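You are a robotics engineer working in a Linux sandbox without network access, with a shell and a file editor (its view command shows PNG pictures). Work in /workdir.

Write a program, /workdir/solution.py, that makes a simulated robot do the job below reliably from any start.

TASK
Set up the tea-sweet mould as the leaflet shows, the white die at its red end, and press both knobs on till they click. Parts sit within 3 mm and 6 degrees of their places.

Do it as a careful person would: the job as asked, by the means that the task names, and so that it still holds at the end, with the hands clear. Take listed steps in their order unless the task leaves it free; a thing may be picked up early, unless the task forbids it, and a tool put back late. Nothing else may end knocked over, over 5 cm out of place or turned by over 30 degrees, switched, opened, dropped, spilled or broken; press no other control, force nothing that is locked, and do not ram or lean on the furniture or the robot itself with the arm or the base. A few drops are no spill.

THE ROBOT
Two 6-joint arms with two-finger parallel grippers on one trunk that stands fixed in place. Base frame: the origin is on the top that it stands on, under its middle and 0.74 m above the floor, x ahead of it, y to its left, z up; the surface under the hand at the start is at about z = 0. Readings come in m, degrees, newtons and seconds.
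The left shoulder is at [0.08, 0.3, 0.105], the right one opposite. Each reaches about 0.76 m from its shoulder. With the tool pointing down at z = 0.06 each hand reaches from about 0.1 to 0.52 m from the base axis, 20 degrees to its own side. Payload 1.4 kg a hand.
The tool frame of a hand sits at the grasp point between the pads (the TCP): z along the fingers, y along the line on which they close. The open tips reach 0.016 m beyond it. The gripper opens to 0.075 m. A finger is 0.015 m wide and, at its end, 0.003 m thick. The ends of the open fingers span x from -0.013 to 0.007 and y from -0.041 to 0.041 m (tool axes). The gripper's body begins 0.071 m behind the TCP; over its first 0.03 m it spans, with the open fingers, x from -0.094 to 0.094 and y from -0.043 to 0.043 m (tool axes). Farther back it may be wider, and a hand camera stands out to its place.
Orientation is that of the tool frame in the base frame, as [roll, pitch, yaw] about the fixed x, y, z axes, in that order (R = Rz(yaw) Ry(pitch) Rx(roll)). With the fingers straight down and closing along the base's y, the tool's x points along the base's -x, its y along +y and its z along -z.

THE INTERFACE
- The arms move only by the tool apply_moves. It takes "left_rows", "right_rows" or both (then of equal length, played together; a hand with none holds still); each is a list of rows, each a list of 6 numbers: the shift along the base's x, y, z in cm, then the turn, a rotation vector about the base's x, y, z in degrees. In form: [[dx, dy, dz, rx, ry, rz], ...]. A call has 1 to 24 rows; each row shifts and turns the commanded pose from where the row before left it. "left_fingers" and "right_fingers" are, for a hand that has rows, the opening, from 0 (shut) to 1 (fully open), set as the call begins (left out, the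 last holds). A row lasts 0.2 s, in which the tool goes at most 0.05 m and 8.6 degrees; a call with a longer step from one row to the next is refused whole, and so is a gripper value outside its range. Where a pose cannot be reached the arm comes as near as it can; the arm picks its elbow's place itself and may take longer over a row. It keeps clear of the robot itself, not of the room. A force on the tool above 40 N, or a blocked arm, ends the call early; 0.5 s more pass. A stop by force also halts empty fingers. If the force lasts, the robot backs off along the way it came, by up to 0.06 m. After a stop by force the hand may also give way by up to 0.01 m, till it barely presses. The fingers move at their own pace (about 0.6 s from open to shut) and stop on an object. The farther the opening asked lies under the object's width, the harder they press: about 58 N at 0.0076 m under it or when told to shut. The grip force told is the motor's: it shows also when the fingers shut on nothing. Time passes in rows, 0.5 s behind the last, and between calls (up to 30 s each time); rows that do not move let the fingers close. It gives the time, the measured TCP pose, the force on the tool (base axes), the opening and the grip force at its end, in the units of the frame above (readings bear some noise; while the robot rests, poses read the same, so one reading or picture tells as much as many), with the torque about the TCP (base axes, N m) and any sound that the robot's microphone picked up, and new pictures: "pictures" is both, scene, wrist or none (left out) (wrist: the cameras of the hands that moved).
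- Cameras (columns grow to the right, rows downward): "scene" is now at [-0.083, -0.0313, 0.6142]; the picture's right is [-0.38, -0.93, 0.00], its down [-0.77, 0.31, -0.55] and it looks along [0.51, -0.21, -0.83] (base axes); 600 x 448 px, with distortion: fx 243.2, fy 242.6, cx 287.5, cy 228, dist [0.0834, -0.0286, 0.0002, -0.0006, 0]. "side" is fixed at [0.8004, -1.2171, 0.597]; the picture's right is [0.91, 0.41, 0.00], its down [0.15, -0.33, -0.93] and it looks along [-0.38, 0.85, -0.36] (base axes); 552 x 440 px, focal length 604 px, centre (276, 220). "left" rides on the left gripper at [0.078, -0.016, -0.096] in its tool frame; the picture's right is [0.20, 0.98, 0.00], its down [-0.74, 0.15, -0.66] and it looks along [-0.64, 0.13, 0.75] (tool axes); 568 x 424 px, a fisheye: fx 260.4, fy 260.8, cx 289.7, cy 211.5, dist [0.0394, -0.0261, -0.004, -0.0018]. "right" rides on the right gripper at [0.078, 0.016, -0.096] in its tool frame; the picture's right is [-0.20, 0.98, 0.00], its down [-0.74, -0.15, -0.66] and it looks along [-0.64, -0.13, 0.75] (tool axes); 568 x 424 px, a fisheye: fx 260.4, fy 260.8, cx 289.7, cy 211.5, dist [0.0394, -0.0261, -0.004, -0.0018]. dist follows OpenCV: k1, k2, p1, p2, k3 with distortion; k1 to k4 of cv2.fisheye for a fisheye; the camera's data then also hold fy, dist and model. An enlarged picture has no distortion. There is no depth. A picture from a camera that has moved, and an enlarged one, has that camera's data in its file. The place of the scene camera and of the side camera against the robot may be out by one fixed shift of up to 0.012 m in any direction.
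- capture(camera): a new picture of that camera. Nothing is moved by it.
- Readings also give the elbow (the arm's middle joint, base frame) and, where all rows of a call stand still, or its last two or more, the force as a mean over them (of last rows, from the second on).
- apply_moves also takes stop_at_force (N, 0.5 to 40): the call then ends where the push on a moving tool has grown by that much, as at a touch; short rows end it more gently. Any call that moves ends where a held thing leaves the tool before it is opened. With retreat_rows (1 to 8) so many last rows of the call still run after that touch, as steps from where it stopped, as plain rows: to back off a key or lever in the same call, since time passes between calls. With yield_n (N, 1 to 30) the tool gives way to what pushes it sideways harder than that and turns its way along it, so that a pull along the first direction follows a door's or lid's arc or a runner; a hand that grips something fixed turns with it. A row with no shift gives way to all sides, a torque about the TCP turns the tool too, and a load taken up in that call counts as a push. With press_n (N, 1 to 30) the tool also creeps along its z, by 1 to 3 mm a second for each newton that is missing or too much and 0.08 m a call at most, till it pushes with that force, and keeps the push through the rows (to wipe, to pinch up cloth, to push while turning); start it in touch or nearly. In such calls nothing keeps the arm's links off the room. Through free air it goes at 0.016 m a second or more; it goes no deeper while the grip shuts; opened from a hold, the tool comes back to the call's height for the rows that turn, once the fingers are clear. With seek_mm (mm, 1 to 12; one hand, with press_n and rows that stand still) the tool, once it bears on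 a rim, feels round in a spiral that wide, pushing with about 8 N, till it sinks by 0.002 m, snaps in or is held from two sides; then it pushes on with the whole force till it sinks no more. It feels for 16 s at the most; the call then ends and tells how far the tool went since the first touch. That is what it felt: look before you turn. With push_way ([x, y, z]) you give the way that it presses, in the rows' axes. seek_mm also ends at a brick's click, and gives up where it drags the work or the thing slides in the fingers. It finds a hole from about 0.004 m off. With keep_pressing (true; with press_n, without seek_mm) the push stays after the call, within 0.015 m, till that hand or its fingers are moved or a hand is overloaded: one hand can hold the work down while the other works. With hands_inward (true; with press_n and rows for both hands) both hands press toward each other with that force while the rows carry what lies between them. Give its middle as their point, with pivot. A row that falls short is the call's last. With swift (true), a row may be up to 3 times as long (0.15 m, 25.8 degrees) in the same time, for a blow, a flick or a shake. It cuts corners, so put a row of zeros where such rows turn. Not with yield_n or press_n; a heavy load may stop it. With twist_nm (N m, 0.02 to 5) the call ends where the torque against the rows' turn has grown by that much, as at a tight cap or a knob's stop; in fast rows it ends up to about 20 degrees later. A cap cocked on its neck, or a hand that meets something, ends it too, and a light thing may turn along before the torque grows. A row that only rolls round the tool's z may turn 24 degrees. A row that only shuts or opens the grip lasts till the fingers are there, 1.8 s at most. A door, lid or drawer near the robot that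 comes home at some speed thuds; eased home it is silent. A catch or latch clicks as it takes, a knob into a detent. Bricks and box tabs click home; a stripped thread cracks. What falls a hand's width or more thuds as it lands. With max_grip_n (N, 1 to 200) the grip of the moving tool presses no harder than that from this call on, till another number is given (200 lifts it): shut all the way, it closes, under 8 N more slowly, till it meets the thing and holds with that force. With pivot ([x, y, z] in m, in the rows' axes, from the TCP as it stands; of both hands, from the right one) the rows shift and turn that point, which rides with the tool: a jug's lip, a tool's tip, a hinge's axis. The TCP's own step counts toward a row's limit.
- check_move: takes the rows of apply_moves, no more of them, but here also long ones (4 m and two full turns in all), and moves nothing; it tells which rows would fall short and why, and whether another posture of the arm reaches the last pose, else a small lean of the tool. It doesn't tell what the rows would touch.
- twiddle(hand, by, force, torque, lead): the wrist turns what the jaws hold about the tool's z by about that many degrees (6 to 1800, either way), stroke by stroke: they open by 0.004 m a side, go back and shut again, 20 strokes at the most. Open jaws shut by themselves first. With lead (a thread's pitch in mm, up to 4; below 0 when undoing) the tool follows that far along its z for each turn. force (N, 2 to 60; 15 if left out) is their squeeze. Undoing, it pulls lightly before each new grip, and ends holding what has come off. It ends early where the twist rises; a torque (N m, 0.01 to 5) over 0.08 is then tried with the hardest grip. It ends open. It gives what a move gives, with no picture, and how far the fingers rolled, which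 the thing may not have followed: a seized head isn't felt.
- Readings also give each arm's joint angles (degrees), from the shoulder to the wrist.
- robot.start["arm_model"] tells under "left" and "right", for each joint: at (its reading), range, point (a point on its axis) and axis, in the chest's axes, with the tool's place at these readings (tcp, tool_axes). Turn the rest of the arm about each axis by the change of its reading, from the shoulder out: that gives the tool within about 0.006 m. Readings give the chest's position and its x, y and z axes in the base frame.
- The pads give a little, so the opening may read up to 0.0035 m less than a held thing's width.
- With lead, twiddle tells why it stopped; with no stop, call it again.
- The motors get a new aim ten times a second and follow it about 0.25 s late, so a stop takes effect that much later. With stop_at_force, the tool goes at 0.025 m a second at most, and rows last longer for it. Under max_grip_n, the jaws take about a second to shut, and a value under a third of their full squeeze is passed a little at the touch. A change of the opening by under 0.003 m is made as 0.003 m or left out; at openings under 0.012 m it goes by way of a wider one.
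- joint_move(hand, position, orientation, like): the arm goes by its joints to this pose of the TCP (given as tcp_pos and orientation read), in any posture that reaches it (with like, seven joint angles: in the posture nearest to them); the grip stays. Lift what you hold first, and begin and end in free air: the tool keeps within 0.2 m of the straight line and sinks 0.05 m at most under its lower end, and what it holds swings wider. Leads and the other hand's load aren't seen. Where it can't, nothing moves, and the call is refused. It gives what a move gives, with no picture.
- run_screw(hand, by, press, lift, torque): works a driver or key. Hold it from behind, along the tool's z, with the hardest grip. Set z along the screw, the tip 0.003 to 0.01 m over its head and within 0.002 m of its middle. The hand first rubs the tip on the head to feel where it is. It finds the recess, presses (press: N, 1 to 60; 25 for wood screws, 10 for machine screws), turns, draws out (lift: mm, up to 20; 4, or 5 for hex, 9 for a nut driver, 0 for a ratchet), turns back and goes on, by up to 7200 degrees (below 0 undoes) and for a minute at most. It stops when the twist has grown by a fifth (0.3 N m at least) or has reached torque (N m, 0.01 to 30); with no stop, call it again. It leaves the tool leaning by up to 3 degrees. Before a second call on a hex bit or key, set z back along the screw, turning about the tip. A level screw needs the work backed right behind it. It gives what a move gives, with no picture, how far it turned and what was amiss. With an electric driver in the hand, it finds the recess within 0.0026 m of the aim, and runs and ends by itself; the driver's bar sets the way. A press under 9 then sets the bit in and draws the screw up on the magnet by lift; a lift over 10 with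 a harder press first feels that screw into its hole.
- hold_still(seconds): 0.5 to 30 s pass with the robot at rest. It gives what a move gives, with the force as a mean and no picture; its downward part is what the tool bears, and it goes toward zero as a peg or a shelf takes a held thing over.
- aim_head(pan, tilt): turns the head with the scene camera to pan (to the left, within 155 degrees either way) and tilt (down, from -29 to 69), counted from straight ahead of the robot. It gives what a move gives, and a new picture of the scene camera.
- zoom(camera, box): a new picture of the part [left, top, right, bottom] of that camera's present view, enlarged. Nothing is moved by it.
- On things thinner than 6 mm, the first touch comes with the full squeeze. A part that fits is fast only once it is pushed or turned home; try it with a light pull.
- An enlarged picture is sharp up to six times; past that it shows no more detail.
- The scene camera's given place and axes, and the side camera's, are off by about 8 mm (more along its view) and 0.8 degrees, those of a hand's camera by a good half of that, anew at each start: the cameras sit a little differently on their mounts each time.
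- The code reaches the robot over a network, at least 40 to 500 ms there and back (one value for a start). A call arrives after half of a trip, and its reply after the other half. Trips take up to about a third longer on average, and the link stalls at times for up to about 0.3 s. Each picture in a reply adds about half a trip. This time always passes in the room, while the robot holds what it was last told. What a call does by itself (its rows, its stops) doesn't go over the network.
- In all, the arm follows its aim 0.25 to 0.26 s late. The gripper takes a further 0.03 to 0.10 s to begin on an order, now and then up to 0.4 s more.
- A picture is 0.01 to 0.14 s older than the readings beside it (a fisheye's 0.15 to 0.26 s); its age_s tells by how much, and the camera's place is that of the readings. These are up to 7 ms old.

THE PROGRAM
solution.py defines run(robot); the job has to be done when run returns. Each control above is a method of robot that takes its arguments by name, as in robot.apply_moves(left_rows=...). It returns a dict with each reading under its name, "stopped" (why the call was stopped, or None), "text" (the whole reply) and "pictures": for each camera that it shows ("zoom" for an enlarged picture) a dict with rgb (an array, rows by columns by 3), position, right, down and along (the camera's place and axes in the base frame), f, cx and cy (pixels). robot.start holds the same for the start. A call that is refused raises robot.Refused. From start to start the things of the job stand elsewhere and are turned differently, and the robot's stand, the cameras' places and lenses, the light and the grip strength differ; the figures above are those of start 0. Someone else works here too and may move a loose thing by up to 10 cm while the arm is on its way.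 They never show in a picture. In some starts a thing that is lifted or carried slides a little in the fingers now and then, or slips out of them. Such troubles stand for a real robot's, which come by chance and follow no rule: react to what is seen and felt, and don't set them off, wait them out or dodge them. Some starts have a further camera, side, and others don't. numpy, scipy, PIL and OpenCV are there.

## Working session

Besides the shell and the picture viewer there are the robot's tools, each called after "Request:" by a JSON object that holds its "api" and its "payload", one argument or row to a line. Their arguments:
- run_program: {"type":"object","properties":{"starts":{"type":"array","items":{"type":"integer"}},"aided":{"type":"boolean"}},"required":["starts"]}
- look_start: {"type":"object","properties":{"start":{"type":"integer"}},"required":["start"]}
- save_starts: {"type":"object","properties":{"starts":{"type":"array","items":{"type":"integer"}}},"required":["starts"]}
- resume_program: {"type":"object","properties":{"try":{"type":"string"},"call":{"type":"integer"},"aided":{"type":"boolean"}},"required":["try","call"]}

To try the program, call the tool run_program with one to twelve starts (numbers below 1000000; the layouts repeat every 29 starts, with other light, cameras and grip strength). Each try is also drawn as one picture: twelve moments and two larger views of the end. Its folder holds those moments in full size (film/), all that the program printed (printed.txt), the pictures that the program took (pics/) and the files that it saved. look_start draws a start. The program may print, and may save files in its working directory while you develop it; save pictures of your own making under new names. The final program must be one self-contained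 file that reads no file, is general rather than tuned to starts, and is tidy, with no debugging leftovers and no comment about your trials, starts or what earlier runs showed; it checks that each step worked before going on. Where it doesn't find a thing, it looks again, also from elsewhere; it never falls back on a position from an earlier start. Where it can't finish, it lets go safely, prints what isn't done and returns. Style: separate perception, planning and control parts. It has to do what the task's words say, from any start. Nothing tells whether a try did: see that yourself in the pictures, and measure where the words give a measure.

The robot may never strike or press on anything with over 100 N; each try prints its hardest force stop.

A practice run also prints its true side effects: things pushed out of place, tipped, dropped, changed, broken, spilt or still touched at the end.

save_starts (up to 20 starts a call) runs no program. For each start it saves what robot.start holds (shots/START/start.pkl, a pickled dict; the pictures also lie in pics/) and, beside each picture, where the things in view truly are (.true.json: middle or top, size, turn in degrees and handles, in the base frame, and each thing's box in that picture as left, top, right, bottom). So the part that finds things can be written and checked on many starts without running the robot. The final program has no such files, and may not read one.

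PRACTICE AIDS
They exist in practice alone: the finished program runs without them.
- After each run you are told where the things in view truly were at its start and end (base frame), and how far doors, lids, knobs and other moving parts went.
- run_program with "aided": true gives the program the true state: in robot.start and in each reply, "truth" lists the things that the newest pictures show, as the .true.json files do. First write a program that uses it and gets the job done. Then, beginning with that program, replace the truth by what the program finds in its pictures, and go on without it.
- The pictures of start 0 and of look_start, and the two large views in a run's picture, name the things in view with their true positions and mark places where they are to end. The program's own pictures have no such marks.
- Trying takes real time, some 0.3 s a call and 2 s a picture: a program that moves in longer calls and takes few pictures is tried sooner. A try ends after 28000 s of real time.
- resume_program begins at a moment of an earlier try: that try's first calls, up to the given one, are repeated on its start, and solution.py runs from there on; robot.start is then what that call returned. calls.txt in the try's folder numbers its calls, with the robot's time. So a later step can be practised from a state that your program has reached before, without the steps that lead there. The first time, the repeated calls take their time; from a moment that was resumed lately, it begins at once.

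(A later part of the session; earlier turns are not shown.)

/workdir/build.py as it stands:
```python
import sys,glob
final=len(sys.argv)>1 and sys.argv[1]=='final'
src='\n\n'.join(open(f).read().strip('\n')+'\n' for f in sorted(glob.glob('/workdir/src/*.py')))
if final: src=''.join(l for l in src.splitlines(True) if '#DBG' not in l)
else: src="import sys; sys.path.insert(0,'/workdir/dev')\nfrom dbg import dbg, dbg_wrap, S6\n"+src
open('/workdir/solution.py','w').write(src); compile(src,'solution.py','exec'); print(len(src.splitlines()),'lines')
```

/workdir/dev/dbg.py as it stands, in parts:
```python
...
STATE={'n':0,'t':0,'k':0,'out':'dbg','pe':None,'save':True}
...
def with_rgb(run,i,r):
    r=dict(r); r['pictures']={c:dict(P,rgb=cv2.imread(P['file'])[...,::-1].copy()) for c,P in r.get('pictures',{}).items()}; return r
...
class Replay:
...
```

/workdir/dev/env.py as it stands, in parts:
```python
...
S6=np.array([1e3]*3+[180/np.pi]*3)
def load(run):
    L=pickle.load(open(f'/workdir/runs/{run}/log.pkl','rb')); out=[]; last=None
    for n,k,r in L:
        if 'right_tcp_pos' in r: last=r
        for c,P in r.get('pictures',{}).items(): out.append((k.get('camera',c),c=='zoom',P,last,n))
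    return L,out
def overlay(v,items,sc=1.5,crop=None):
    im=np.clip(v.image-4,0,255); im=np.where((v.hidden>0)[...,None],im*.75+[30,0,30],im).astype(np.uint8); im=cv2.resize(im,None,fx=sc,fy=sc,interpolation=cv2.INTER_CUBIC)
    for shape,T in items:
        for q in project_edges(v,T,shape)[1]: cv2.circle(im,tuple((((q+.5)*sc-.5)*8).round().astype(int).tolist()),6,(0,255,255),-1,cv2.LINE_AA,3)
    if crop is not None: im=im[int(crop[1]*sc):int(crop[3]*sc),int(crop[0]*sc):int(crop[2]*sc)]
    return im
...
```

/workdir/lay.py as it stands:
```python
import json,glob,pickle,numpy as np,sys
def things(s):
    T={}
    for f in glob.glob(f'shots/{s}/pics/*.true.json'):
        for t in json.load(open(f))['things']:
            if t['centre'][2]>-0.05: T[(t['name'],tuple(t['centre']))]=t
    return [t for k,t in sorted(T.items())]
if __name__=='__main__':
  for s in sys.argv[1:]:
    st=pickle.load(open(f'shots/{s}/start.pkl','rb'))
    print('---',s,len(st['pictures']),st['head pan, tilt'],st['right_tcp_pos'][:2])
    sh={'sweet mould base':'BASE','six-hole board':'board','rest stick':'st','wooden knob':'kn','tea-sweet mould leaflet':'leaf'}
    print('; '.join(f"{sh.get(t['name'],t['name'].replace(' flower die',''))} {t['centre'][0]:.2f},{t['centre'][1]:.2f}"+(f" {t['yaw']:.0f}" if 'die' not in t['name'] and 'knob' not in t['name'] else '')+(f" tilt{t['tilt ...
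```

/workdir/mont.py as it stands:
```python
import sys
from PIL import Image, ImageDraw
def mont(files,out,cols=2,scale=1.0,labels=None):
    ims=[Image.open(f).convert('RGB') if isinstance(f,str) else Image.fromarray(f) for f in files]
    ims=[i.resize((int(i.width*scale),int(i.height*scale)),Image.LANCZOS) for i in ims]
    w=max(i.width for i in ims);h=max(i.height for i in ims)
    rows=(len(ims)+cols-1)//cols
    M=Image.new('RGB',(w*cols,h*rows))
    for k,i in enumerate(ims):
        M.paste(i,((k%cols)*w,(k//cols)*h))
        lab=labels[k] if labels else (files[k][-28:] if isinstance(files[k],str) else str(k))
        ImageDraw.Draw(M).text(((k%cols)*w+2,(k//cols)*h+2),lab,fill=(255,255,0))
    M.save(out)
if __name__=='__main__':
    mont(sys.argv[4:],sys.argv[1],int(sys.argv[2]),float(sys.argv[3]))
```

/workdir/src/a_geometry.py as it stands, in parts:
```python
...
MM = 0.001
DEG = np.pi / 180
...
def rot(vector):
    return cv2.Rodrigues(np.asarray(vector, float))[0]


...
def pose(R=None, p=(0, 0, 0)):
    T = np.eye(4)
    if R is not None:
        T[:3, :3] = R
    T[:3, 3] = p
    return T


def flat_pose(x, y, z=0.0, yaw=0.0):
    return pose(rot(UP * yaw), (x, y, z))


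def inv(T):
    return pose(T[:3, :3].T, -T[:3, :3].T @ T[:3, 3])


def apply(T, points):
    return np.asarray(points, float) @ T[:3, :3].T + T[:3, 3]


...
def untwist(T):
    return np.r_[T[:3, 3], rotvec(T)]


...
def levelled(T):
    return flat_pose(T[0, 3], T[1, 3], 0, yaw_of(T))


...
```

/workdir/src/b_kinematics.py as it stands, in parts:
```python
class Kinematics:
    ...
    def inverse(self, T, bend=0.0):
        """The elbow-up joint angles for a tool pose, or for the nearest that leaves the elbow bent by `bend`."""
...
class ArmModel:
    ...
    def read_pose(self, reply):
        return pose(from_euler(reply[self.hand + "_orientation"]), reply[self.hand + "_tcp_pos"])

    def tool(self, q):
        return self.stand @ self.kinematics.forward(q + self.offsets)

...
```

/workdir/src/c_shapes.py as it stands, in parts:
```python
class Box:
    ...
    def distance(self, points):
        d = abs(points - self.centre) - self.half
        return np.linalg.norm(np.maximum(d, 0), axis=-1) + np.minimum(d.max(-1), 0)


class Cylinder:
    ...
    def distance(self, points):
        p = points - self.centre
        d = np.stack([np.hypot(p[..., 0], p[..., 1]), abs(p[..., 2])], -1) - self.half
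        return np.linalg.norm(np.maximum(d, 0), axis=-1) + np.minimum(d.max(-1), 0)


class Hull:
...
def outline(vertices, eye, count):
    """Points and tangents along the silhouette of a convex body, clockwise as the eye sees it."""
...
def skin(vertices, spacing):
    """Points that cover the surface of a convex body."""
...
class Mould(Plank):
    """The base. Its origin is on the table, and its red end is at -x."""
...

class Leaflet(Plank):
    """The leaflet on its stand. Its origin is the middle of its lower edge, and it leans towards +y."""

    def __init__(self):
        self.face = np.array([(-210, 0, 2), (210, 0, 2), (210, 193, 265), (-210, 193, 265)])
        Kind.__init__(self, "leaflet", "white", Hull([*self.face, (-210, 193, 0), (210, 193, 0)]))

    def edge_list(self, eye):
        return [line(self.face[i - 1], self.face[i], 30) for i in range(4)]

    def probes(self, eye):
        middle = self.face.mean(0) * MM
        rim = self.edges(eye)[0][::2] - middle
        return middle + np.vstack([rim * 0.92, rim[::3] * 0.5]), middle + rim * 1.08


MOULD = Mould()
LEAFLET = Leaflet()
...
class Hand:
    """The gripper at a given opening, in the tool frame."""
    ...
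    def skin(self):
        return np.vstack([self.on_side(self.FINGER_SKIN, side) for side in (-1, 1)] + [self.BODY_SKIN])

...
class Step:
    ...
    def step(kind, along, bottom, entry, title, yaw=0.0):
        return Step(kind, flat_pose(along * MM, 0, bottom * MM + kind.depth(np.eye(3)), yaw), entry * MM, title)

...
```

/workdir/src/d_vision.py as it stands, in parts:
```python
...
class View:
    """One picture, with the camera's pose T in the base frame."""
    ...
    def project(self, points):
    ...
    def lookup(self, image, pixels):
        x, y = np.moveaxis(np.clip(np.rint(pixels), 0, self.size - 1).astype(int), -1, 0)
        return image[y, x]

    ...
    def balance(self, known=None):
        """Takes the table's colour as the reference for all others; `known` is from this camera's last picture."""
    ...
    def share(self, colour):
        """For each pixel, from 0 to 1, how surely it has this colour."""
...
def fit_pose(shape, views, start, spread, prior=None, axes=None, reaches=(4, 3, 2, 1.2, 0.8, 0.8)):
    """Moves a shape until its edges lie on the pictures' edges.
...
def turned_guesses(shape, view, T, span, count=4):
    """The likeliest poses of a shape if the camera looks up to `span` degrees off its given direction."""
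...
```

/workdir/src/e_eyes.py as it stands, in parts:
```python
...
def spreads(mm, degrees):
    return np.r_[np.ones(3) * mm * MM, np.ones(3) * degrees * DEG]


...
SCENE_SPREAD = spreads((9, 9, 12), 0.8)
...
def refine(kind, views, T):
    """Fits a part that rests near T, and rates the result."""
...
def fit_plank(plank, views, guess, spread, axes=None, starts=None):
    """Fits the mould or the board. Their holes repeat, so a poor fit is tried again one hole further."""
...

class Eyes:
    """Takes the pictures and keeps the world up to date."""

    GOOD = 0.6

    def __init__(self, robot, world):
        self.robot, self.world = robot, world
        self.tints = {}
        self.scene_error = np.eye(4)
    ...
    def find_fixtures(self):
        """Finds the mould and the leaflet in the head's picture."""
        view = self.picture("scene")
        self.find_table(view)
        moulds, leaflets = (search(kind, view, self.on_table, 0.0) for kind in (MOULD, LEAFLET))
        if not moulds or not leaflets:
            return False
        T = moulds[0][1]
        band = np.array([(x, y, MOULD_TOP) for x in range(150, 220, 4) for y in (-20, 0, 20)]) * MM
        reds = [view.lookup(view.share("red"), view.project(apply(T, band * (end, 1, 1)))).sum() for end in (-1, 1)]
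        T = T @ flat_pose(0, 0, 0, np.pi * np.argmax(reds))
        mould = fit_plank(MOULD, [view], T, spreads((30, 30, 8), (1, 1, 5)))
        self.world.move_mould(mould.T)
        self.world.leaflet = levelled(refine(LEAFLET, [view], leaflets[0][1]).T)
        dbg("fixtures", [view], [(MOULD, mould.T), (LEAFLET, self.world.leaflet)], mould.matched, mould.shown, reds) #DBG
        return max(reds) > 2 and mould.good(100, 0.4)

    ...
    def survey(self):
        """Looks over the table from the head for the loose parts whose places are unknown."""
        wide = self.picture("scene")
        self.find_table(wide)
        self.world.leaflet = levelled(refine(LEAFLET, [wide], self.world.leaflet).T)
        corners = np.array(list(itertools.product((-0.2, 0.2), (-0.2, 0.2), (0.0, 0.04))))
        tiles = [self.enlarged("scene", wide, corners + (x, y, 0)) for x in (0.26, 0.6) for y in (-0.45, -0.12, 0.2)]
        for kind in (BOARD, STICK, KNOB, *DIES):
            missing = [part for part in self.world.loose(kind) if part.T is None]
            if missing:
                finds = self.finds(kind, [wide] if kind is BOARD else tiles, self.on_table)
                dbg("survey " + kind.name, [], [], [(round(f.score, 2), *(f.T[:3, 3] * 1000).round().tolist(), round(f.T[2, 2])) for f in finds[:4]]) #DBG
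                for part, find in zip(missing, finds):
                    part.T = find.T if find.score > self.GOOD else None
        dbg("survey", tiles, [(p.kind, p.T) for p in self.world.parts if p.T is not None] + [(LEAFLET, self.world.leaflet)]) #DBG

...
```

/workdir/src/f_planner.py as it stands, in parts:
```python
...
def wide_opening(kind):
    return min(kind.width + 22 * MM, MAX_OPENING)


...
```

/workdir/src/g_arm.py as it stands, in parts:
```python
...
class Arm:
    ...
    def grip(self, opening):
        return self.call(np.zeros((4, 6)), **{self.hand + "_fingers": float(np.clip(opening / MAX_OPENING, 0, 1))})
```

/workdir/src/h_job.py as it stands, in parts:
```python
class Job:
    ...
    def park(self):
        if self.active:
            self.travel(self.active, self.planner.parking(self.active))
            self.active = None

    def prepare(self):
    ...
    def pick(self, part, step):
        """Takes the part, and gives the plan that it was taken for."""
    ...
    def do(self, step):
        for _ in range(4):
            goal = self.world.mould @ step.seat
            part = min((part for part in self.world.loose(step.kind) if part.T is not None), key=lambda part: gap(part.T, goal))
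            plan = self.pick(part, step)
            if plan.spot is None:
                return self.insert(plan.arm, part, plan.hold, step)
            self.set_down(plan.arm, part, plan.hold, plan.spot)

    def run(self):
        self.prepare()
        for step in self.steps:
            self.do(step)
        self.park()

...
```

```bash
cd /workdir && cat > dev/u7.py <<'E'
exec(open('/workdir/dev/env.py').read())
R=Replay('010_start0'); j=Job(R); STATE['save']=True
import io,contextlib
with contextlib.redirect_stdout(io.StringIO()): j.prepare()
print(untwist(j.world.leaflet)*S6, untwist(j.world.mould)*S6)
true=flat_pose(.622,-.144,0,-np.pi/2)@flat_pose(0,-.0965); a=j.arms[0]; sk=Hand(.038).skin()
for i,(n,k,r) in enumerate(R.L):
    if 'right_rows' in k and i>60:
        T=a.model.read_pose(r); ds=[]
        for row in k['right_rows'][::-1]:
            P=apply(a.model.tool(a.model.kinematics.inverse(T)),sk); d=LEAFLET.solid.distance(apply(inv(true),P)); ds.append(int(d.min()*1e3)); w=sk[d.argmin()]
            T=pose(rot(-np.radians(row[3:]))@T[:3,:3],T[:3,3]-np.array(row[:3])/100)
        print(i,ds[::-1],w*1e3,r['right_contact_force'])
v=View(with_rgb('010_start0',0,[r for n,k,r in R.L if n=='capture' and 'scene' in r['pictures']][2])['pictures']['scene']); v.T=v.T@j.eyes.scene_error
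mont([overlay(v,[(LEAFLET,j.world.leaflet)],3,(150,20,380,200)),overlay(v,[(LEAFLET,true)],3,(150,20,380,200))],'v/a.png',2,1)
E
python dev/u7.py
```

```text
[ 529.18 -119.24    0.      0.      0.    -90.96] [ 262.78 -151.13    0.      0.      0.    -93.57]
61 [171, 172, 170, 171, 170, 171, 169, 170, 168, 169, 167, 168, 167, 168, 166, 167, 166, 167, 165, 166, 165, 166, 165, 165] [-94.  47. -52.] [-0.4, -0.4, 0.1]
62 [165, 165, 165, 165] [-94.  47. -52.] [-2.5, -1.4, -0.6]
63 [165, 165, 165, 165] [-94.  47. -52.] [-2.6, -2.3, -0.9]
64 [166, 173, 179, 186, 193, 199, 199, 199] [-94.  47. -52.] [1.3, 0.1, -1.6]
67 [202, 188, 169, 153, 137, 122, 109, 97, 86, 76, 68, 61, 55, 50, 47, 44, 43, 43, 49, 34, 34, 34] [-94.  47. -52.] [-6.9, 1.2, -3.6]
68 [35, 35, 35, 35] [-94. -19. -52.] [-1.4, 1.4, -0.2]
71 [32, 32, 32] [-94. -19. -52.] [-3.9, 1.4, -0.7]
72 [30, 27, 20, 14, 7, 7, 7] [-94. -19. -52.] [4.0, -0.8, 2.2]
73 [0, 10, 0, 9, 1, 9, 1, 8, 2, 8, 2, 7, 3, 7, 3, 6, 4, 6, 5, 5] [-94.  19. -52.] [-0.7, 0.3, -0.5]
74 [3, 12, 4, 12, 4, 12, 5, 11, 5, 11, 5, 10, 6, 10, 6, 9, 7, 9, 8, 8] [-94.  19. -52.] [-2.6, 1.0, -0.3]
75 [7, 7, 7, 7] [-94.  19. -52.] [4.6, -1.9, 1.6]
```

View /workdir/v/a.png

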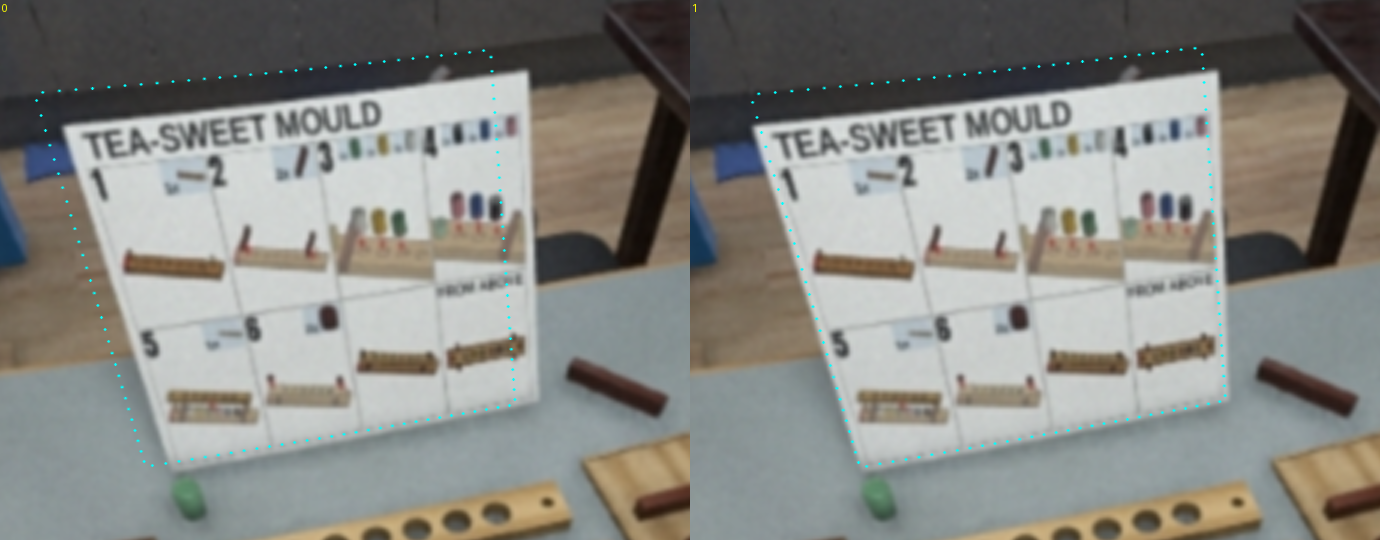

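```bash
cd /workdir && cat > dev/u8.py <<'E'
exec(open('/workdir/dev/env.py').read())
from lay import things
for run,s in (('006_start0',0),('006_start3',3),('006_start12',12)):
    L,pics=load(run); th=things(s); v=View(pics[4][2]); z=View(pics[5][2]); z.table=v.balance()
    t=[t for t in th if 'base' in t['name']][0]; M=flat_pose(*t['centre'][:2],0,t['yaw']*DEG)
    f=fit_plank(MOULD,[z],M,SCENE_SPREAD,v.T,turned_guesses(MOULD,v,M,3)); v.T=M@inv(f.T)@v.T
    lf=[t for t in th if 'leaflet' in t['name']]; c=lf[0] if lf else dict(centre=[.622,-.144],yaw=-90); T=flat_pose(*c['centre'][:2],0,c['yaw']*DEG)
    m=(v.share('white')>.5).astype(np.uint8); m=cv2.morphologyEx(m,cv2.MORPH_OPEN,np.ones((3,3))); n,lab,st,_=cv2.connectedComponentsWithStats(m)
    k=v.lookup(lab,v.project(apply(T,np.array([(x,-.03,.12) for x in np.linspace(-.15,.15,30)])))); k=np.bincount(k[k>0]).argmax()
    hull=cv2.convexHull(np.argwhere(lab==k)[:,::-1].astype(np.int32)); q=cv2.approxPolyDP(hull,6,True)[:,0].astype(float); print(q.tolist())
    if len(q)!=4: continue
    def corners(x): return apply(T,np.array([(-x[0],x[1],0),(x[0],x[1],0),(x[0],x[2],x[3]),(-x[0],x[2],x[3])])+(x[4],0,0))
    x0=np.array([.21,-.0965,.05,.265,0]); o=[np.linalg.norm(q-p,axis=1).argmin() for p in v.project(corners(x0))]
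    r=least_squares(lambda x:(v.project(corners(x))-q[o]).ravel(),x0); print(r.x*1e3,r.fun)
E
python dev/u8.py
```

```text
[[361.0, 112.0], [327.0, 153.0], [208.0, 176.0], [171.0, 62.0], [325.0, 42.0]]
[[219.0, 22.0], [270.0, 130.0], [196.0, 215.0], [71.0, 207.0], [91.0, 110.0], [127.0, 46.0]]
[[383.0, 104.0], [332.0, 161.0], [197.0, 184.0], [145.0, 74.0], [160.0, 62.0], [301.0, 32.0], [344.0, 37.0], [376.0, 49.0]]
```

```bash
cd /workdir && python - <<'E'
s=open('dev/u8.py').read()
s=s.replace("    if len(q)!=4: continue\n","    if run!='006_start0': continue\n    q=np.array([(170.4,62),(325.6,43),(329,153.6),(208,177)])\n")
exec(s)
E
```

```text
[[361.0, 112.0], [327.0, 153.0], [208.0, 176.0], [171.0, 62.0], [325.0, 42.0]]
[210.32 -93.28  55.27 264.15   2.7 ] [-0.89 -0.02 -0.22  0.3   0.29  0.43  0.62 -0.61]
[[219.0, 22.0], [270.0, 130.0], [196.0, 215.0], [71.0, 207.0], [91.0, 110.0], [127.0, 46.0]]
[[383.0, 104.0], [332.0, 161.0], [197.0, 184.0], [145.0, 74.0], [160.0, 62.0], [301.0, 32.0], [344.0, 37.0], [376.0, 49.0]]
```

```bash
cd /workdir && python - <<'E'
p='src/c_shapes.py'; s=open(p).read()
i=s.index('class Leaflet'); j=s.index('MOULD = Mould()')
s=s[:i]+'''class Leaflet(Kind):
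    """The leaflet on its stand. Its origin is the middle of its lower edge, and it leans towards +y."""

    FACE = np.array([(-210, 0, 1), (210, 0, 1), (210, 149, 264), (-210, 149, 264)])

    def __init__(self):
        super().__init__("leaflet", "white", Hull([*self.FACE, (-210, 193, 0), (210, 193, 0)]))

    def edges(self, eye):
        return outline(self.FACE * MM, eye, 120)

    def probes(self, eye):
        middle = self.FACE.mean(0) * MM
        rim = self.edges(eye)[0][::2] - middle
        return middle + np.vstack([rim * 0.92, rim[::3] * 0.5]), middle + rim * 1.08


'''+s[j:]
open(p,'w').write(s)
p='src/e_eyes.py'; s=open(p).read()
s=s.replace('''class Eyes:''','''def fit_leaflet(view, T):
    return levelled(fit_pose(LEAFLET, [view], T, spreads((40, 40, 3), (0.5, 0.5, 8)), reaches=(30, 25, 20, 14, 10, 7, 5)).T)


class Eyes:''')
s=s.replace("levelled(refine(LEAFLET, [view], leaflets[0][1]).T)","fit_leaflet(view, leaflets[0][1])").replace("levelled(refine(LEAFLET, [wide], self.world.leaflet).T)","fit_leaflet(wide, self.world.leaflet)")
open(p,'w').write(s)
p='src/h_job.py'; s=open(p).read()
s=s.replace('''            plan = self.pick(part, step)
''','''            try:
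                plan = self.pick(part, step)
            except Mishap as mishap:
                print(mishap)
                self.active.grip(wide_opening(step.kind))
                self.park()
                part.T = None
                self.eyes.survey()
                continue
''')
open(p,'w').write(s)
E
cat > dev/u8.py <<'E'
exec(open('/workdir/dev/env.py').read())
from lay import things
class Fake:
    def __init__(s,st): s.start=st
    def capture(s,camera): return s.start
STATE['save']=False; import io,contextlib
for s in range(29):
    st=pickle.load(open(f'shots/{s}/start.pkl','rb')); j=Job(Fake(st)); th=things(s)
    with contextlib.redirect_stdout(io.StringIO()) as f: ok=j.eyes.find_fixtures()
    t=[t for t in th if 'base' in t['name']][0]; M=flat_pose(*t['centre'][:2],0,t['yaw']*DEG); lf=[t for t in th if 'leaflet' in t['name']]
    e=lambda A,B:(untwist(inv(A)@B)*S6)[[0,1,5]].round()
    print(s,ok,f.getvalue()[16:25],e(M,j.world.mould) if j.world.mould is not None else None,e(flat_pose(*lf[0]['centre'][:2],0,lf[0]['yaw']*DEG)@flat_pose(0,-.095),j.world.leaflet) if lf and j.world.mould is not None else '')
E
python dev/u8.py; python build.py
```

```text
0 True  389 402  [-17.  -1.   1.] 
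1 True  392 402  [ 3. -2. -1.] [ 0. 17. -0.]
2 True  398 402  [12. -3. -1.] 
3 True  370 412  [  9. -11.  -1.] [ 13. -12.  -0.]
4 False  None 
5 True  392 402  [ -9. -18.   0.] [-13. -15.  -0.]
6 True  392 402  [ 6.  5. -0.] [ 5. 26.  0.]
7 True  394 402  [-2. -1.  0.] 
8 True  392 402  [1. 7. 0.] 
9 True  364 412  [ 5. -4. -0.] [ 6. -5. -1.]
10 True  396 402  [-1.  1.  1.] [-6.  8.  0.]
11 True  397 402  [-0. -0. -1.] 
12 True  393 402  [  2. -19.   1.] [ -0. -15.   1.]
13 True  399 402  [-4. -3.  0.] [-4. -1.  0.]
14 True  396 402  [-18. -14.  -0.] [-23.  -1.  -1.]
15 True  396 402  [-10.  -0.  -0.] [-10.   1.  -1.]
16 True  391 412  [1. 0. 0.] 
17 True  392 402  [13. -6.  1.] [11. -2.  0.]
18 True  382 412  [-1.  0.  0.] [-2.  0. -0.]
19 True  389 402  [-6.  5. -0.] 
20 True  395 402  [ 0. 15. -0.] [ 2. 30.  0.]
21 True  378 412  [ -8. -10.   1.] [-11. -11.  -0.]
22 True  392 402  [-3.  4.  0.] 
23 True  392 402  [-7.  6. -0.] 
24 True  389 402  [10. -6. -2.] 
25 True  394 402  [16.  9. -0.] [20.  8. -0.]
26 False  None 
27 True  397 402  [-10.  -8.  -0.] [-10.  -7.   0.]
28 True  396 402  [-8. -3.  1.] [-10.   0.  -1.]
1492 lines
```

Request:
{"api": "run_program", "payload": {
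  "starts": [0]
}}

```text
start 0: the program crashed; ended at 867 s after 421 calls; force stops 0; side effects: none; picture: runs/011_start0/film.png
truly, at the start (base frame, m): sweet mould base middle [0.27, -0.15, 0.038], turned -94.0 degrees; rest stick middle [0.519, -0.445, 0.011], turned -50.0 degrees; rest stick middle [0.339, -0.449, 0.018], turned 2.0 degrees; white flower die middle [0.337, 0.134, 0.027], turned -91.0 degrees; yellow flower die middle [0.276, 0.199, 0.027], turned -91.0 degrees; green flower die middle [0.467, 0.05, 0.02], turned -44.0 degrees; pink flower die middle [0.275, 0.135, 0.027], turned -91.0 degrees; blue flower die middle [0.4, 0.197, 0.027], turned -91.0 degrees; black flower die middle [0.338, 0.198, 0.027], turned -91.0 degrees; six-hole board middle [0.37, -0.143, 0.01], turned -90.0 degrees; wooden knob middle [0.273, -0.42, 0.02], turned -88.0 degrees; wooden knob middle [0.275, -0.484, 0.02], turned -88.0 degrees; fittings tray middle [0.329, -0.449, 0.006], turned -88.0 degrees; die tray middle [0.337, 0.166, 0.006], turned -91.0 degrees
truly, at the end (base frame, m): sweet mould base middle [0.264, -0.232, 0.038], turned -127.0 degrees; rest stick middle [0.185, -0.341, 0.033], turned 53.0 degrees; rest stick middle [0.344, -0.123, 0.033], turned 53.0 degrees; white flower die middle [0.327, -0.147, 0.036], turned -138.0 degrees; yellow flower die middle [0.301, -0.181, 0.036], turned -138.0 degrees; green flower die middle [0.276, -0.215, 0.036], turned -115.0 degrees; pink flower die middle [0.253, -0.25, 0.037], turned -163.0 degrees; blue flower die middle [0.4, 0.197, 0.027], turned -91.0 degrees; black flower die middle [0.208, -0.316, 0.038], turned -159.0 degrees; six-hole board middle [0.237,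 -0.435, 0.048], turned 137.0 degrees; wooden knob middle [0.273, -0.006, 0.013], turned 114.0 degrees; wooden knob middle [0.286, -0.508, 0.02], turned -82.0 degrees; fittings tray middle [0.336, -0.47, 0.006], turned -82.0 degrees; die tray middle [0.337, 0.166, 0.006], turned -91.0 degrees
(28, 41) [ 1.38  1.63 -0.08  0.15 -0.07 -0.15]
[383 790s] aim: [-7.11 16.07  0.6   3.72 -0.11  0.47]
[385 797s] settle: [-16.56   2.19 -15.08] [ 0.41 -0.16  3.81 -2.27 -4.13  0.37]
[386 802s] settle: [-16.39   2.11 -15.  ] [ 0.25 -0.16  3.81 -2.26 -4.44  0.31]
[388 802s] inspect knob: (113, 137) [-0.04  0.06  0.19 -0.11 -0.31  0.01] (28, 43) [ 0.75  0.44  0.1   0.07  0.   -0.15]
[388 802s] aim: [-7.02 16.87  0.42  4.64  1.    0.78]
[390 808s] settle: [-17.21   2.19 -15.43] [ 0.2  -0.12  3.88 -2.22 -4.85  0.14]
[391 813s] settle: [-17.12   2.1  -15.42] [ 0.13 -0.02  3.75 -2.09 -4.96  0.07]
[393 813s] inspect knob: (119, 137) [ 0.27 -0.07 -0.3  -0.15 -0.55  0.02] (24, 33) [ 1.01  0.12  0.23  0.02 -0.01 -0.07]
[393 813s] aim: [-7.36 17.12  0.35  5.14  0.95  0.85]
[395 820s] settle: [-18.06   1.11 -15.01] [ 0.07  0.08  3.54 -1.54 -5.13  0.18]
[396 824s] settle: [-18.35   0.61 -15.03] [ 0.11 -0.15  3.86 -1.73 -5.03  0.22]
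[398 824s] inspect knob: (122, 137) [-0.16  0.02  0.11  0.07  0.48 -0.03] (32, 46) [ 0.42 -0.06  0.36 -0.    0.03 -0.04]
[398 824s] aim: [-9.36 16.96  0.14  4.97  2.35  0.69]
[400 831s] settle: [-18.82  -0.33 -17.52] [-0.04  0.45  3.63 -1.28 -5.34  0.09]
[401 836s] settle: [-18.7   -0.94 -16.16] [ 0.07  0.03  3.88 -1.41 -4.92  0.2 ]
[402 841s] pushed: [-10.1   20.14 -11.5    5.92   1.32   0.87] [-3.9, 3.3, 3.6]
[403 845s] stopped: None []
[403 845s] pressed: [ -2.08  33.13 -38.03   7.63  -1.94   1.44] [-6.1, 3.2, 22.2]
[408 850s] check knob: (5, 81) (11, 26) [ 0.36 -1.3   0.48 -0.28  0.16  0.02] [0.01]
[408 850s] plan knob: right 1.56 [-42.2    5.56 120.31  42.01  88.49  -3.68] tilt 10.0 [-1.74  0.    9.47] None
[412 860s] track knob: 0.0 0.45
the knob is not where it was
[421 865s] survey knob: [(0.52, 307.0, -98.0, 20.0, 1), (0.52, 222.0, -382.0, 20.0, 1), (0.44, 392.0, -156.0, 13.0, 1), (0.43, 727.0, -566.0, 20.0, 0)]
[421 865s] survey:
Traceback (most recent call last):
  File "solution.py", line 1492, in run
    Job(robot).run()
    ~~~~~~~~~~~~~~^^
  File "solution.py", line 1486, in run
    self.do(step)
    ~~~~~~~^^^^^^
  File "solution.py", line 1469, in do
    part = min((part for part in self.world.loose(step.kind) if part.T is not None), key=lambda part: gap(part.T, goal))
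ValueError: min() iterable argument is empty
```

```bash
cd /workdir && grep -v -E "settle:|track|calibration:|survey" runs/011_start0/printed.txt | sed -n '22,125p' | cut -c1-190 | sed -E 's/ +/ /g'
```

```text
[85 161s] aim: [ 3.88 -0.58 20.37 -0.08 -1.91 -1.25]
[90 172s] inspect stick: (110, 117) [-0.44 0.03 0.2 0.17 0.76 0.15] (238, 264) [ 0.11 0.8 0.67 -0.03 0.08 -0.28]
[90 172s] aim: [ 0.1 0.2 9.2 -0.21 0.83 0.22]
[91 178s] pushed: [ 0.71 -0.76 -2.23 -0.02 -0.27 -0.03] [-0.4, -0.3, -0.7]
[96 183s] check stick: (149, 156) (322, 358) [ 2.93 0.41 -1.55 1.42 -1.28 0.34] [0.91]
[96 183s] plan white die: left 2.11 [ 30.85 15.82 105.55 51.01 88.01 -11.63] tilt 10.0 [-1.74 0. 12.47] None
[101 194s] look white die: 0.65 [325.87 134.01 25.88] [-1.01 2.11 -0.59] 1.0
[101 194s] plan white die: left 1.65 [ 30.44 15.43 106.21 50.56 88.73 -7.18] tilt 10.0 [-1.74 0. 12.47] None
[106 208s] grip: 26.6 57.9 [ 0.63 -0.92 0.38]
[109 211s] inspect white die: (123, 143) [-2.57 0.46 3.63 -0.24 -2.71 0.01] (235, 246) [ 0.97 2.21 0.68 0.08 -0.39 -0.17]
[109 211s] aim: [ 2.13 -0.31 25.49 0.22 -2.04 0.15]
[114 222s] inspect white die: (126, 143) [-0.35 0.16 0.41 -0.14 -0.19 0.01] (179, 185) [-0.2 0.44 0.03 -0.08 0.02 0.07]
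[114 222s] aim: [-0.11 0.21 11.9 0.27 0.11 -0.11]
[115 228s] pushed: [ 1.93 1.21 -2.33 0.1 -0.69 0.06] [2.2, -3.9, 1.4]
[120 234s] check white die: (115, 144) (232, 249) [-0.88 -0.09 -1.9 0.2 -0.46 -0.05] [0.62]
[120 234s] plan yellow die: left 2.44 [ 23.03 -10.97 134.68 39.62 83.09 -18.99] tilt 20.0 [-3.42 0. 12.93] None
[124 240s] look yellow die: 0.89 [266.63 197.83 25.39] [ 0.81 1.54 -1.04] 1.0
[124 240s] plan yellow die: left 1.81 [ 22.59 -10.8 134.79 39.4 83. -19.12] tilt 20.0 [-3.42 0. 12.93] None
[129 252s] grip: 26.6 58.3 [ 0.88 -1.15 1.13]
[132 257s] inspect yellow die: (116, 145) [-1.94 0.67 1.98 -0.13 -2.2 0.04] (308, 316) [ 1.98 1.03 1.02 -0.14 -0.42 0.16]
[132 257s] aim: [ 2.59 1.45 34. 0.26 -2.28 -0.28]
[137 268s] inspect yellow die: (126, 145) [-0.53 0.16 0.3 -0.29 0.48 0.11] (218, 230) [-0.45 0.82 0.12 -0.05 -0.04 0.05]
[137 268s] aim: [-0.17 -0.3 11.73 0.48 0.72 -0.15]
[138 274s] pushed: [ 2.6 0.03 0.67 -0.06 -0.7 0.14] [2.6, -3.7, 1.8]
[143 279s] check yellow die: (113, 179) (244, 252) [-0.9 -0.31 -2.08 -0.04 -1.06 0.05] [0.76]
[143 279s] plan green die: left 2.56 [31.13 41.48 68.76 51.83 90.94 3.13] tilt 20.0 [-3.42 0. 12.93] None
[147 285s] look green die: 0.7 [458.67 53.89 19.25] [-0.75 4.79 -0.17] 1.0
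[147 285s] plan green die: left 2.1 [30.87 40.78 69.99 51.46 92.57 7.71] tilt 20.0 [-3.42 0. 12.93] None
[152 301s] grip: 26.6 57.8 [ 0.54 -0.23 1.61]
[155 306s] inspect green die: (110, 140) [-1.15 0.73 5.29 -0.39 -1.68 0.07] (217, 227) [ 0.6 -1.02 1.76 -0.3 -0.48 -0.13]
[155 306s] aim: [ 1.2 2.39 13.4 1.08 -0.06 0.57]
[159 315s] inspect green die: (123, 148) [-0.47 0.14 0.43 -0.19 0.2 0.06] (198, 211) [-0.53 1.45 -0.25 -0.02 0.01 0.22]
[159 315s] aim: [-0.91 -1.07 13.74 0.07 0.49 -0.36]
[163 325s] inspect green die: (112, 140) [ 0.12 -0.08 -0.06 -0.08 -0.09 0.04] (211, 221) [ 0.22 -0.26 0.02 0.05 0.04 -0.01]
[163 325s] aim: [ 0.84 0.62 14.32 0.1 -0.21 0.13]
[167 335s] inspect green die: (114, 137) [-0.07 -0.01 0.12 -0.11 -0.06 0.03] (205, 218) [-0.18 -0.04 -0.15 -0.01 -0. -0.02]
[167 335s] aim: [ 0.02 -0.11 15.34 0.13 -0.07 -0.26]
[168 341s] pushed: [ 2.63 0.2 1.92 -0.04 -0.78 0.07] [1.4, -2.7, 2.0]
[173 346s] check green die: (118, 180) (200, 211) [-0.09 0.04 -1.6 0.31 -1.37 -0.18] [0.73]
[173 346s] plan pink die: right 2.26 [64.62 39.06 71.71 47.18 91.39 6.79] tilt 20.0 [-3.42 0. 12.93] None
[180 365s] look pink die: 0.87 [268.82 138.36 26.98] [3.28 4.12 0.8 ] 1.0
[180 365s] plan pink die: right 1.86 [64.72 40.55 69. 48.72 93.55 12.8 ] tilt 20.0 [-3.42 0. 12.93] None
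[186 383s] grip: 26.6 57.6 [-0.52 -2.21 -0.57]
[189 388s] inspect pink die: (80, 141) [-3.13 -0.86 2.98 0.38 0.18 0.03] (232, 235) [-2.02 1.13 0.5 -0.05 0.17 0.15]
[189 388s] aim: [ 4.45 -1.77 31.44 -0.72 -0.47 -0.27]
[194 399s] inspect pink die: (78, 136) [-0.57 -0.11 2.36 0.05 -1.19 0.01] (204, 207) [-0.46 -0.21 0.27 0.04 -0.01 0.08]
[194 399s] aim: [ 2.06 -0.5 12.66 0.14 -1.15 -0.08]
[198 409s] inspect pink die: (80, 143) [ 0.3 -0.14 -0.91 0.16 0.36 -0.02] (213, 215) [-0.12 0.18 0.16 0.02 0.03 0.01]
[198 409s] aim: [-0.88 0.1 14.79 -0.19 0.45 0.09]
[202 419s] inspect pink die: (71, 142) [-0.78 -0.05 1.13 0.18 0.65 -0.04] (206, 213) [-0.29 -0.55 -0.21 0.02 -0.14 0.13]
[202 419s] aim: [ 1.62 0.85 13.43 -0.17 0.55 0.18]
[206 428s] inspect pink die: (82, 145) [-0.93 -0.14 1.06 0.08 0.99 0.01] (205, 211) [ 0.25 0.41 0.2 -0.04 0.1 -0.1 ]
[206 428s] aim: [ 0.29 -0.15 13.49 -0.27 1.05 -0.02]
[207 434s] pushed: [ 0.25 0.62 2.24 0.16 -0.56 0.17] [0.0, 0.0, 4.2]
[212 440s] check pink die: (85, 180) (217, 229) [ 5.39 -1.05 -2.28 6.56 -5.22 0. ] [0.9]
[212 440s] plan blue die: left 3.36 [ 16.71 5.66 121.34 25.08 90.08 0.99] tilt 30.0 [-5. 0. 12.86] None
[217 451s] look blue die: 0.68 [396.58 197.9 20.85] [ 7.02 1.6 -5.62] -0.0
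no hand can take the blue die
[226 458s] plan blue die: left 3.36 [ 16.76 5.84 121.17 25.05 90.15 0.95] tilt 30.0 [-5. 0. 12.86] None
[229 464s] look blue die: 0.69 [396.47 197.6 20.92] [ 6.06 1.63 -5.49] -0.0
no hand can take the blue die
[238 471s] plan blue die: left 3.36 [ 17.19 5.92 121.07 25.12 91.85 3.88] tilt 30.0 [-5. 0. 12.86] None
[241 477s] look blue die: 0.68 [396.63 197.93 20.98] [ 5.93 1.85 -5.44] -0.0
no hand can take the blue die
[250 484s] plan blue die: left 3.36 [ 16.98 5.92 121.07 25.09 91.12 2.63] tilt 30.0 [-5. 0. 12.86] None
[253 490s] look blue die: 0.67 [396.46 197.78 20.85] [ 5.67 1.69 -5.56] -0.0
no hand can take the blue die
[262 497s] plan black die: right 3.81 [61.63 51.72 52.05 44.11 91.1 4.18] tilt 30.0 [-5. 0. 12.86] None
[267 511s] look black die: 0.73 [334.1 204.49 27.06] [4.92 6.5 0.72] 1.0
[267 511s] plan black die: right 3.54 [61.09 54.7 46.44 46.72 88.68 -0.01] tilt 30.0 [-5. 0. 12.86] None
[272 527s] grip: 26.6 57.9 [-0.46 0.53 2.4 ]
[276 534s] inspect black die: (108, 134) [ 0.8 0.23 -5.1 -0.09 -1.17 0.03] (114, 123) [-2.06 -1.91 0.5 0.22 0.12 -0.17]
[276 534s] aim: [-5.3 -3.32 36.2 -0.23 -0.74 0.11]
[281 545s] inspect black die: (76, 109) [-2.43 -0.58 2.79 0.18 -1.18 -0.04] (89, 93) [-0.08 0.01 0.22 -0.03 -0.07 -0.06]
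[281 545s] aim: [ 4.33 -0.87 13.03 -0.32 -1.21 0.03]
[285 555s] inspect black die: (85, 113) [-0.4 -0.24 0.64 0.12 -0.55 -0.03] (84, 93) [ 0.3 0.12 0.04 -0.04 0.02 -0.05]
[285 555s] aim: [ 1.39 -0.11 13.66 -0.13 -0.56 0.29]
[289 565s] inspect black die: (68, 108) [-1.81 -0.38 1.58 0.1 0.65 0.04] (93, 99) [-0.57 -0.7 -0.15 -0.03 -0.03 0.12]
[289 565s] aim: [ 2.52 -1.65 14.89 -0.41 0.47 0.02]
[293 574s] inspect black die: (77, 112) [-0.12 -0.09 0. -0.02 0.39 0.04] (85, 92) [ 0.17 0.2 0.02 -0.04 0.03 0.01]
[293 574s] aim: [ 0.23 0.2 14.57 0.05 0.44 0.21]
[294 580s] pushed: [-0.01 -0.35 6.74 -0.64 -0.46 -0.51] [-3.6, 0.6, 9.2]
[295 597s] stopped: None ['the right tool went since the first touch: [0.0004, 0.0005, 0.0005]']
[295 597s] sought: [ 0.39 -1.18 7.1 -2.72 -3.52 0.55] [0.2, 1.6, 11.5]
[300 603s] check black die: (36, 106) (105, 121) [ 0.18 0.49 -1.32 3.58 -0.54 0.01] [0.52]
[300 603s] plan board: right 1.12 [ 28.81 18.63 105.73 48.64 80.56 -59.48] tilt 10.0 [-1.74 0. 11.97] None
[304 608s] look board: 0.68 [ 361.46 -141.16 9.73] [-1.13 3.08 -0.15] 1.0
[304 608s] plan board: right 0.65 [ 29.37 18.69 105.69 48.49 80.65 -58.93] tilt 10.0 [-1.74 0. 11.97] None
[310 626s] grip: 0.0 44.7 [ 4.82 -8.93 14.31]
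the fingers missed the board
[320 635s] plan board: right 1.12 [ 30.13 34.7 81.8 57.13 80.23 -63.47] tilt 10.0 [-1.74 0. 11.97] None
[324 644s] look board: 0.6 [423.38 -95.19 10.19] [-1.06 4.08 0.25] 1.0
[324 644s] plan board: right 0.62 [ 30.7 34.86 81.49 57.11 80.33 -62.83] tilt 10.0 [-1.74 0. 11.97] None
[330 662s] grip: 54.0 58.0 [ -0.8 -10.91 -4.27]
[333 665s] inspect board: (210, 327) [ 0.1 -0.06 0.73 0.25 -0.67 0.35] (45, 46) [ 0.93 -1.4 0.67 -0.61 0.46 0.51]
[333 665s] aim: [ 3.5 57.68 28.94 2.1 1.19 -1.58]
[338 678s] inspect board: (207, 324) [ 0.23 0.09 0.19 0.2 -1.1 0.72] (28, 28) [ 0.03 2.17 1.02 0.23 -0.05 0.1 ]
[338 678s] aim: [-8.71 18.9 21.53 4.46 0.82 -5.37]
[343 689s] inspect board: (207, 323) [ 0.09 0.06 0.11 0.29 -0.36 0.13] (26, 26) [ 0.18 1.68 0.75 0.18 -0.24 0.5 ]
[343 689s] aim: [-8.71 17.13 23.53 3.34 1.23 -5.43]
[348 700s] inspect board: (198, 317) [-0.03 0.05 -0.03 0.26 -0.09 -0.03] (0, 0) [-0. 0. -0. 0. 0. 0.]
[348 700s] aim: [-5.91 5.73 25.91 0.8 1.48 -1. ]
[353 712s] inspect board: (196, 317) [-0.01 0.01 0.07 0.23 0. 0.01] (0, 0) [-0. 0. -0. 0. 0. 0.]
[353 712s] aim: [-6.34 6.85 26.01 1.38 1.56 -0.96]
```

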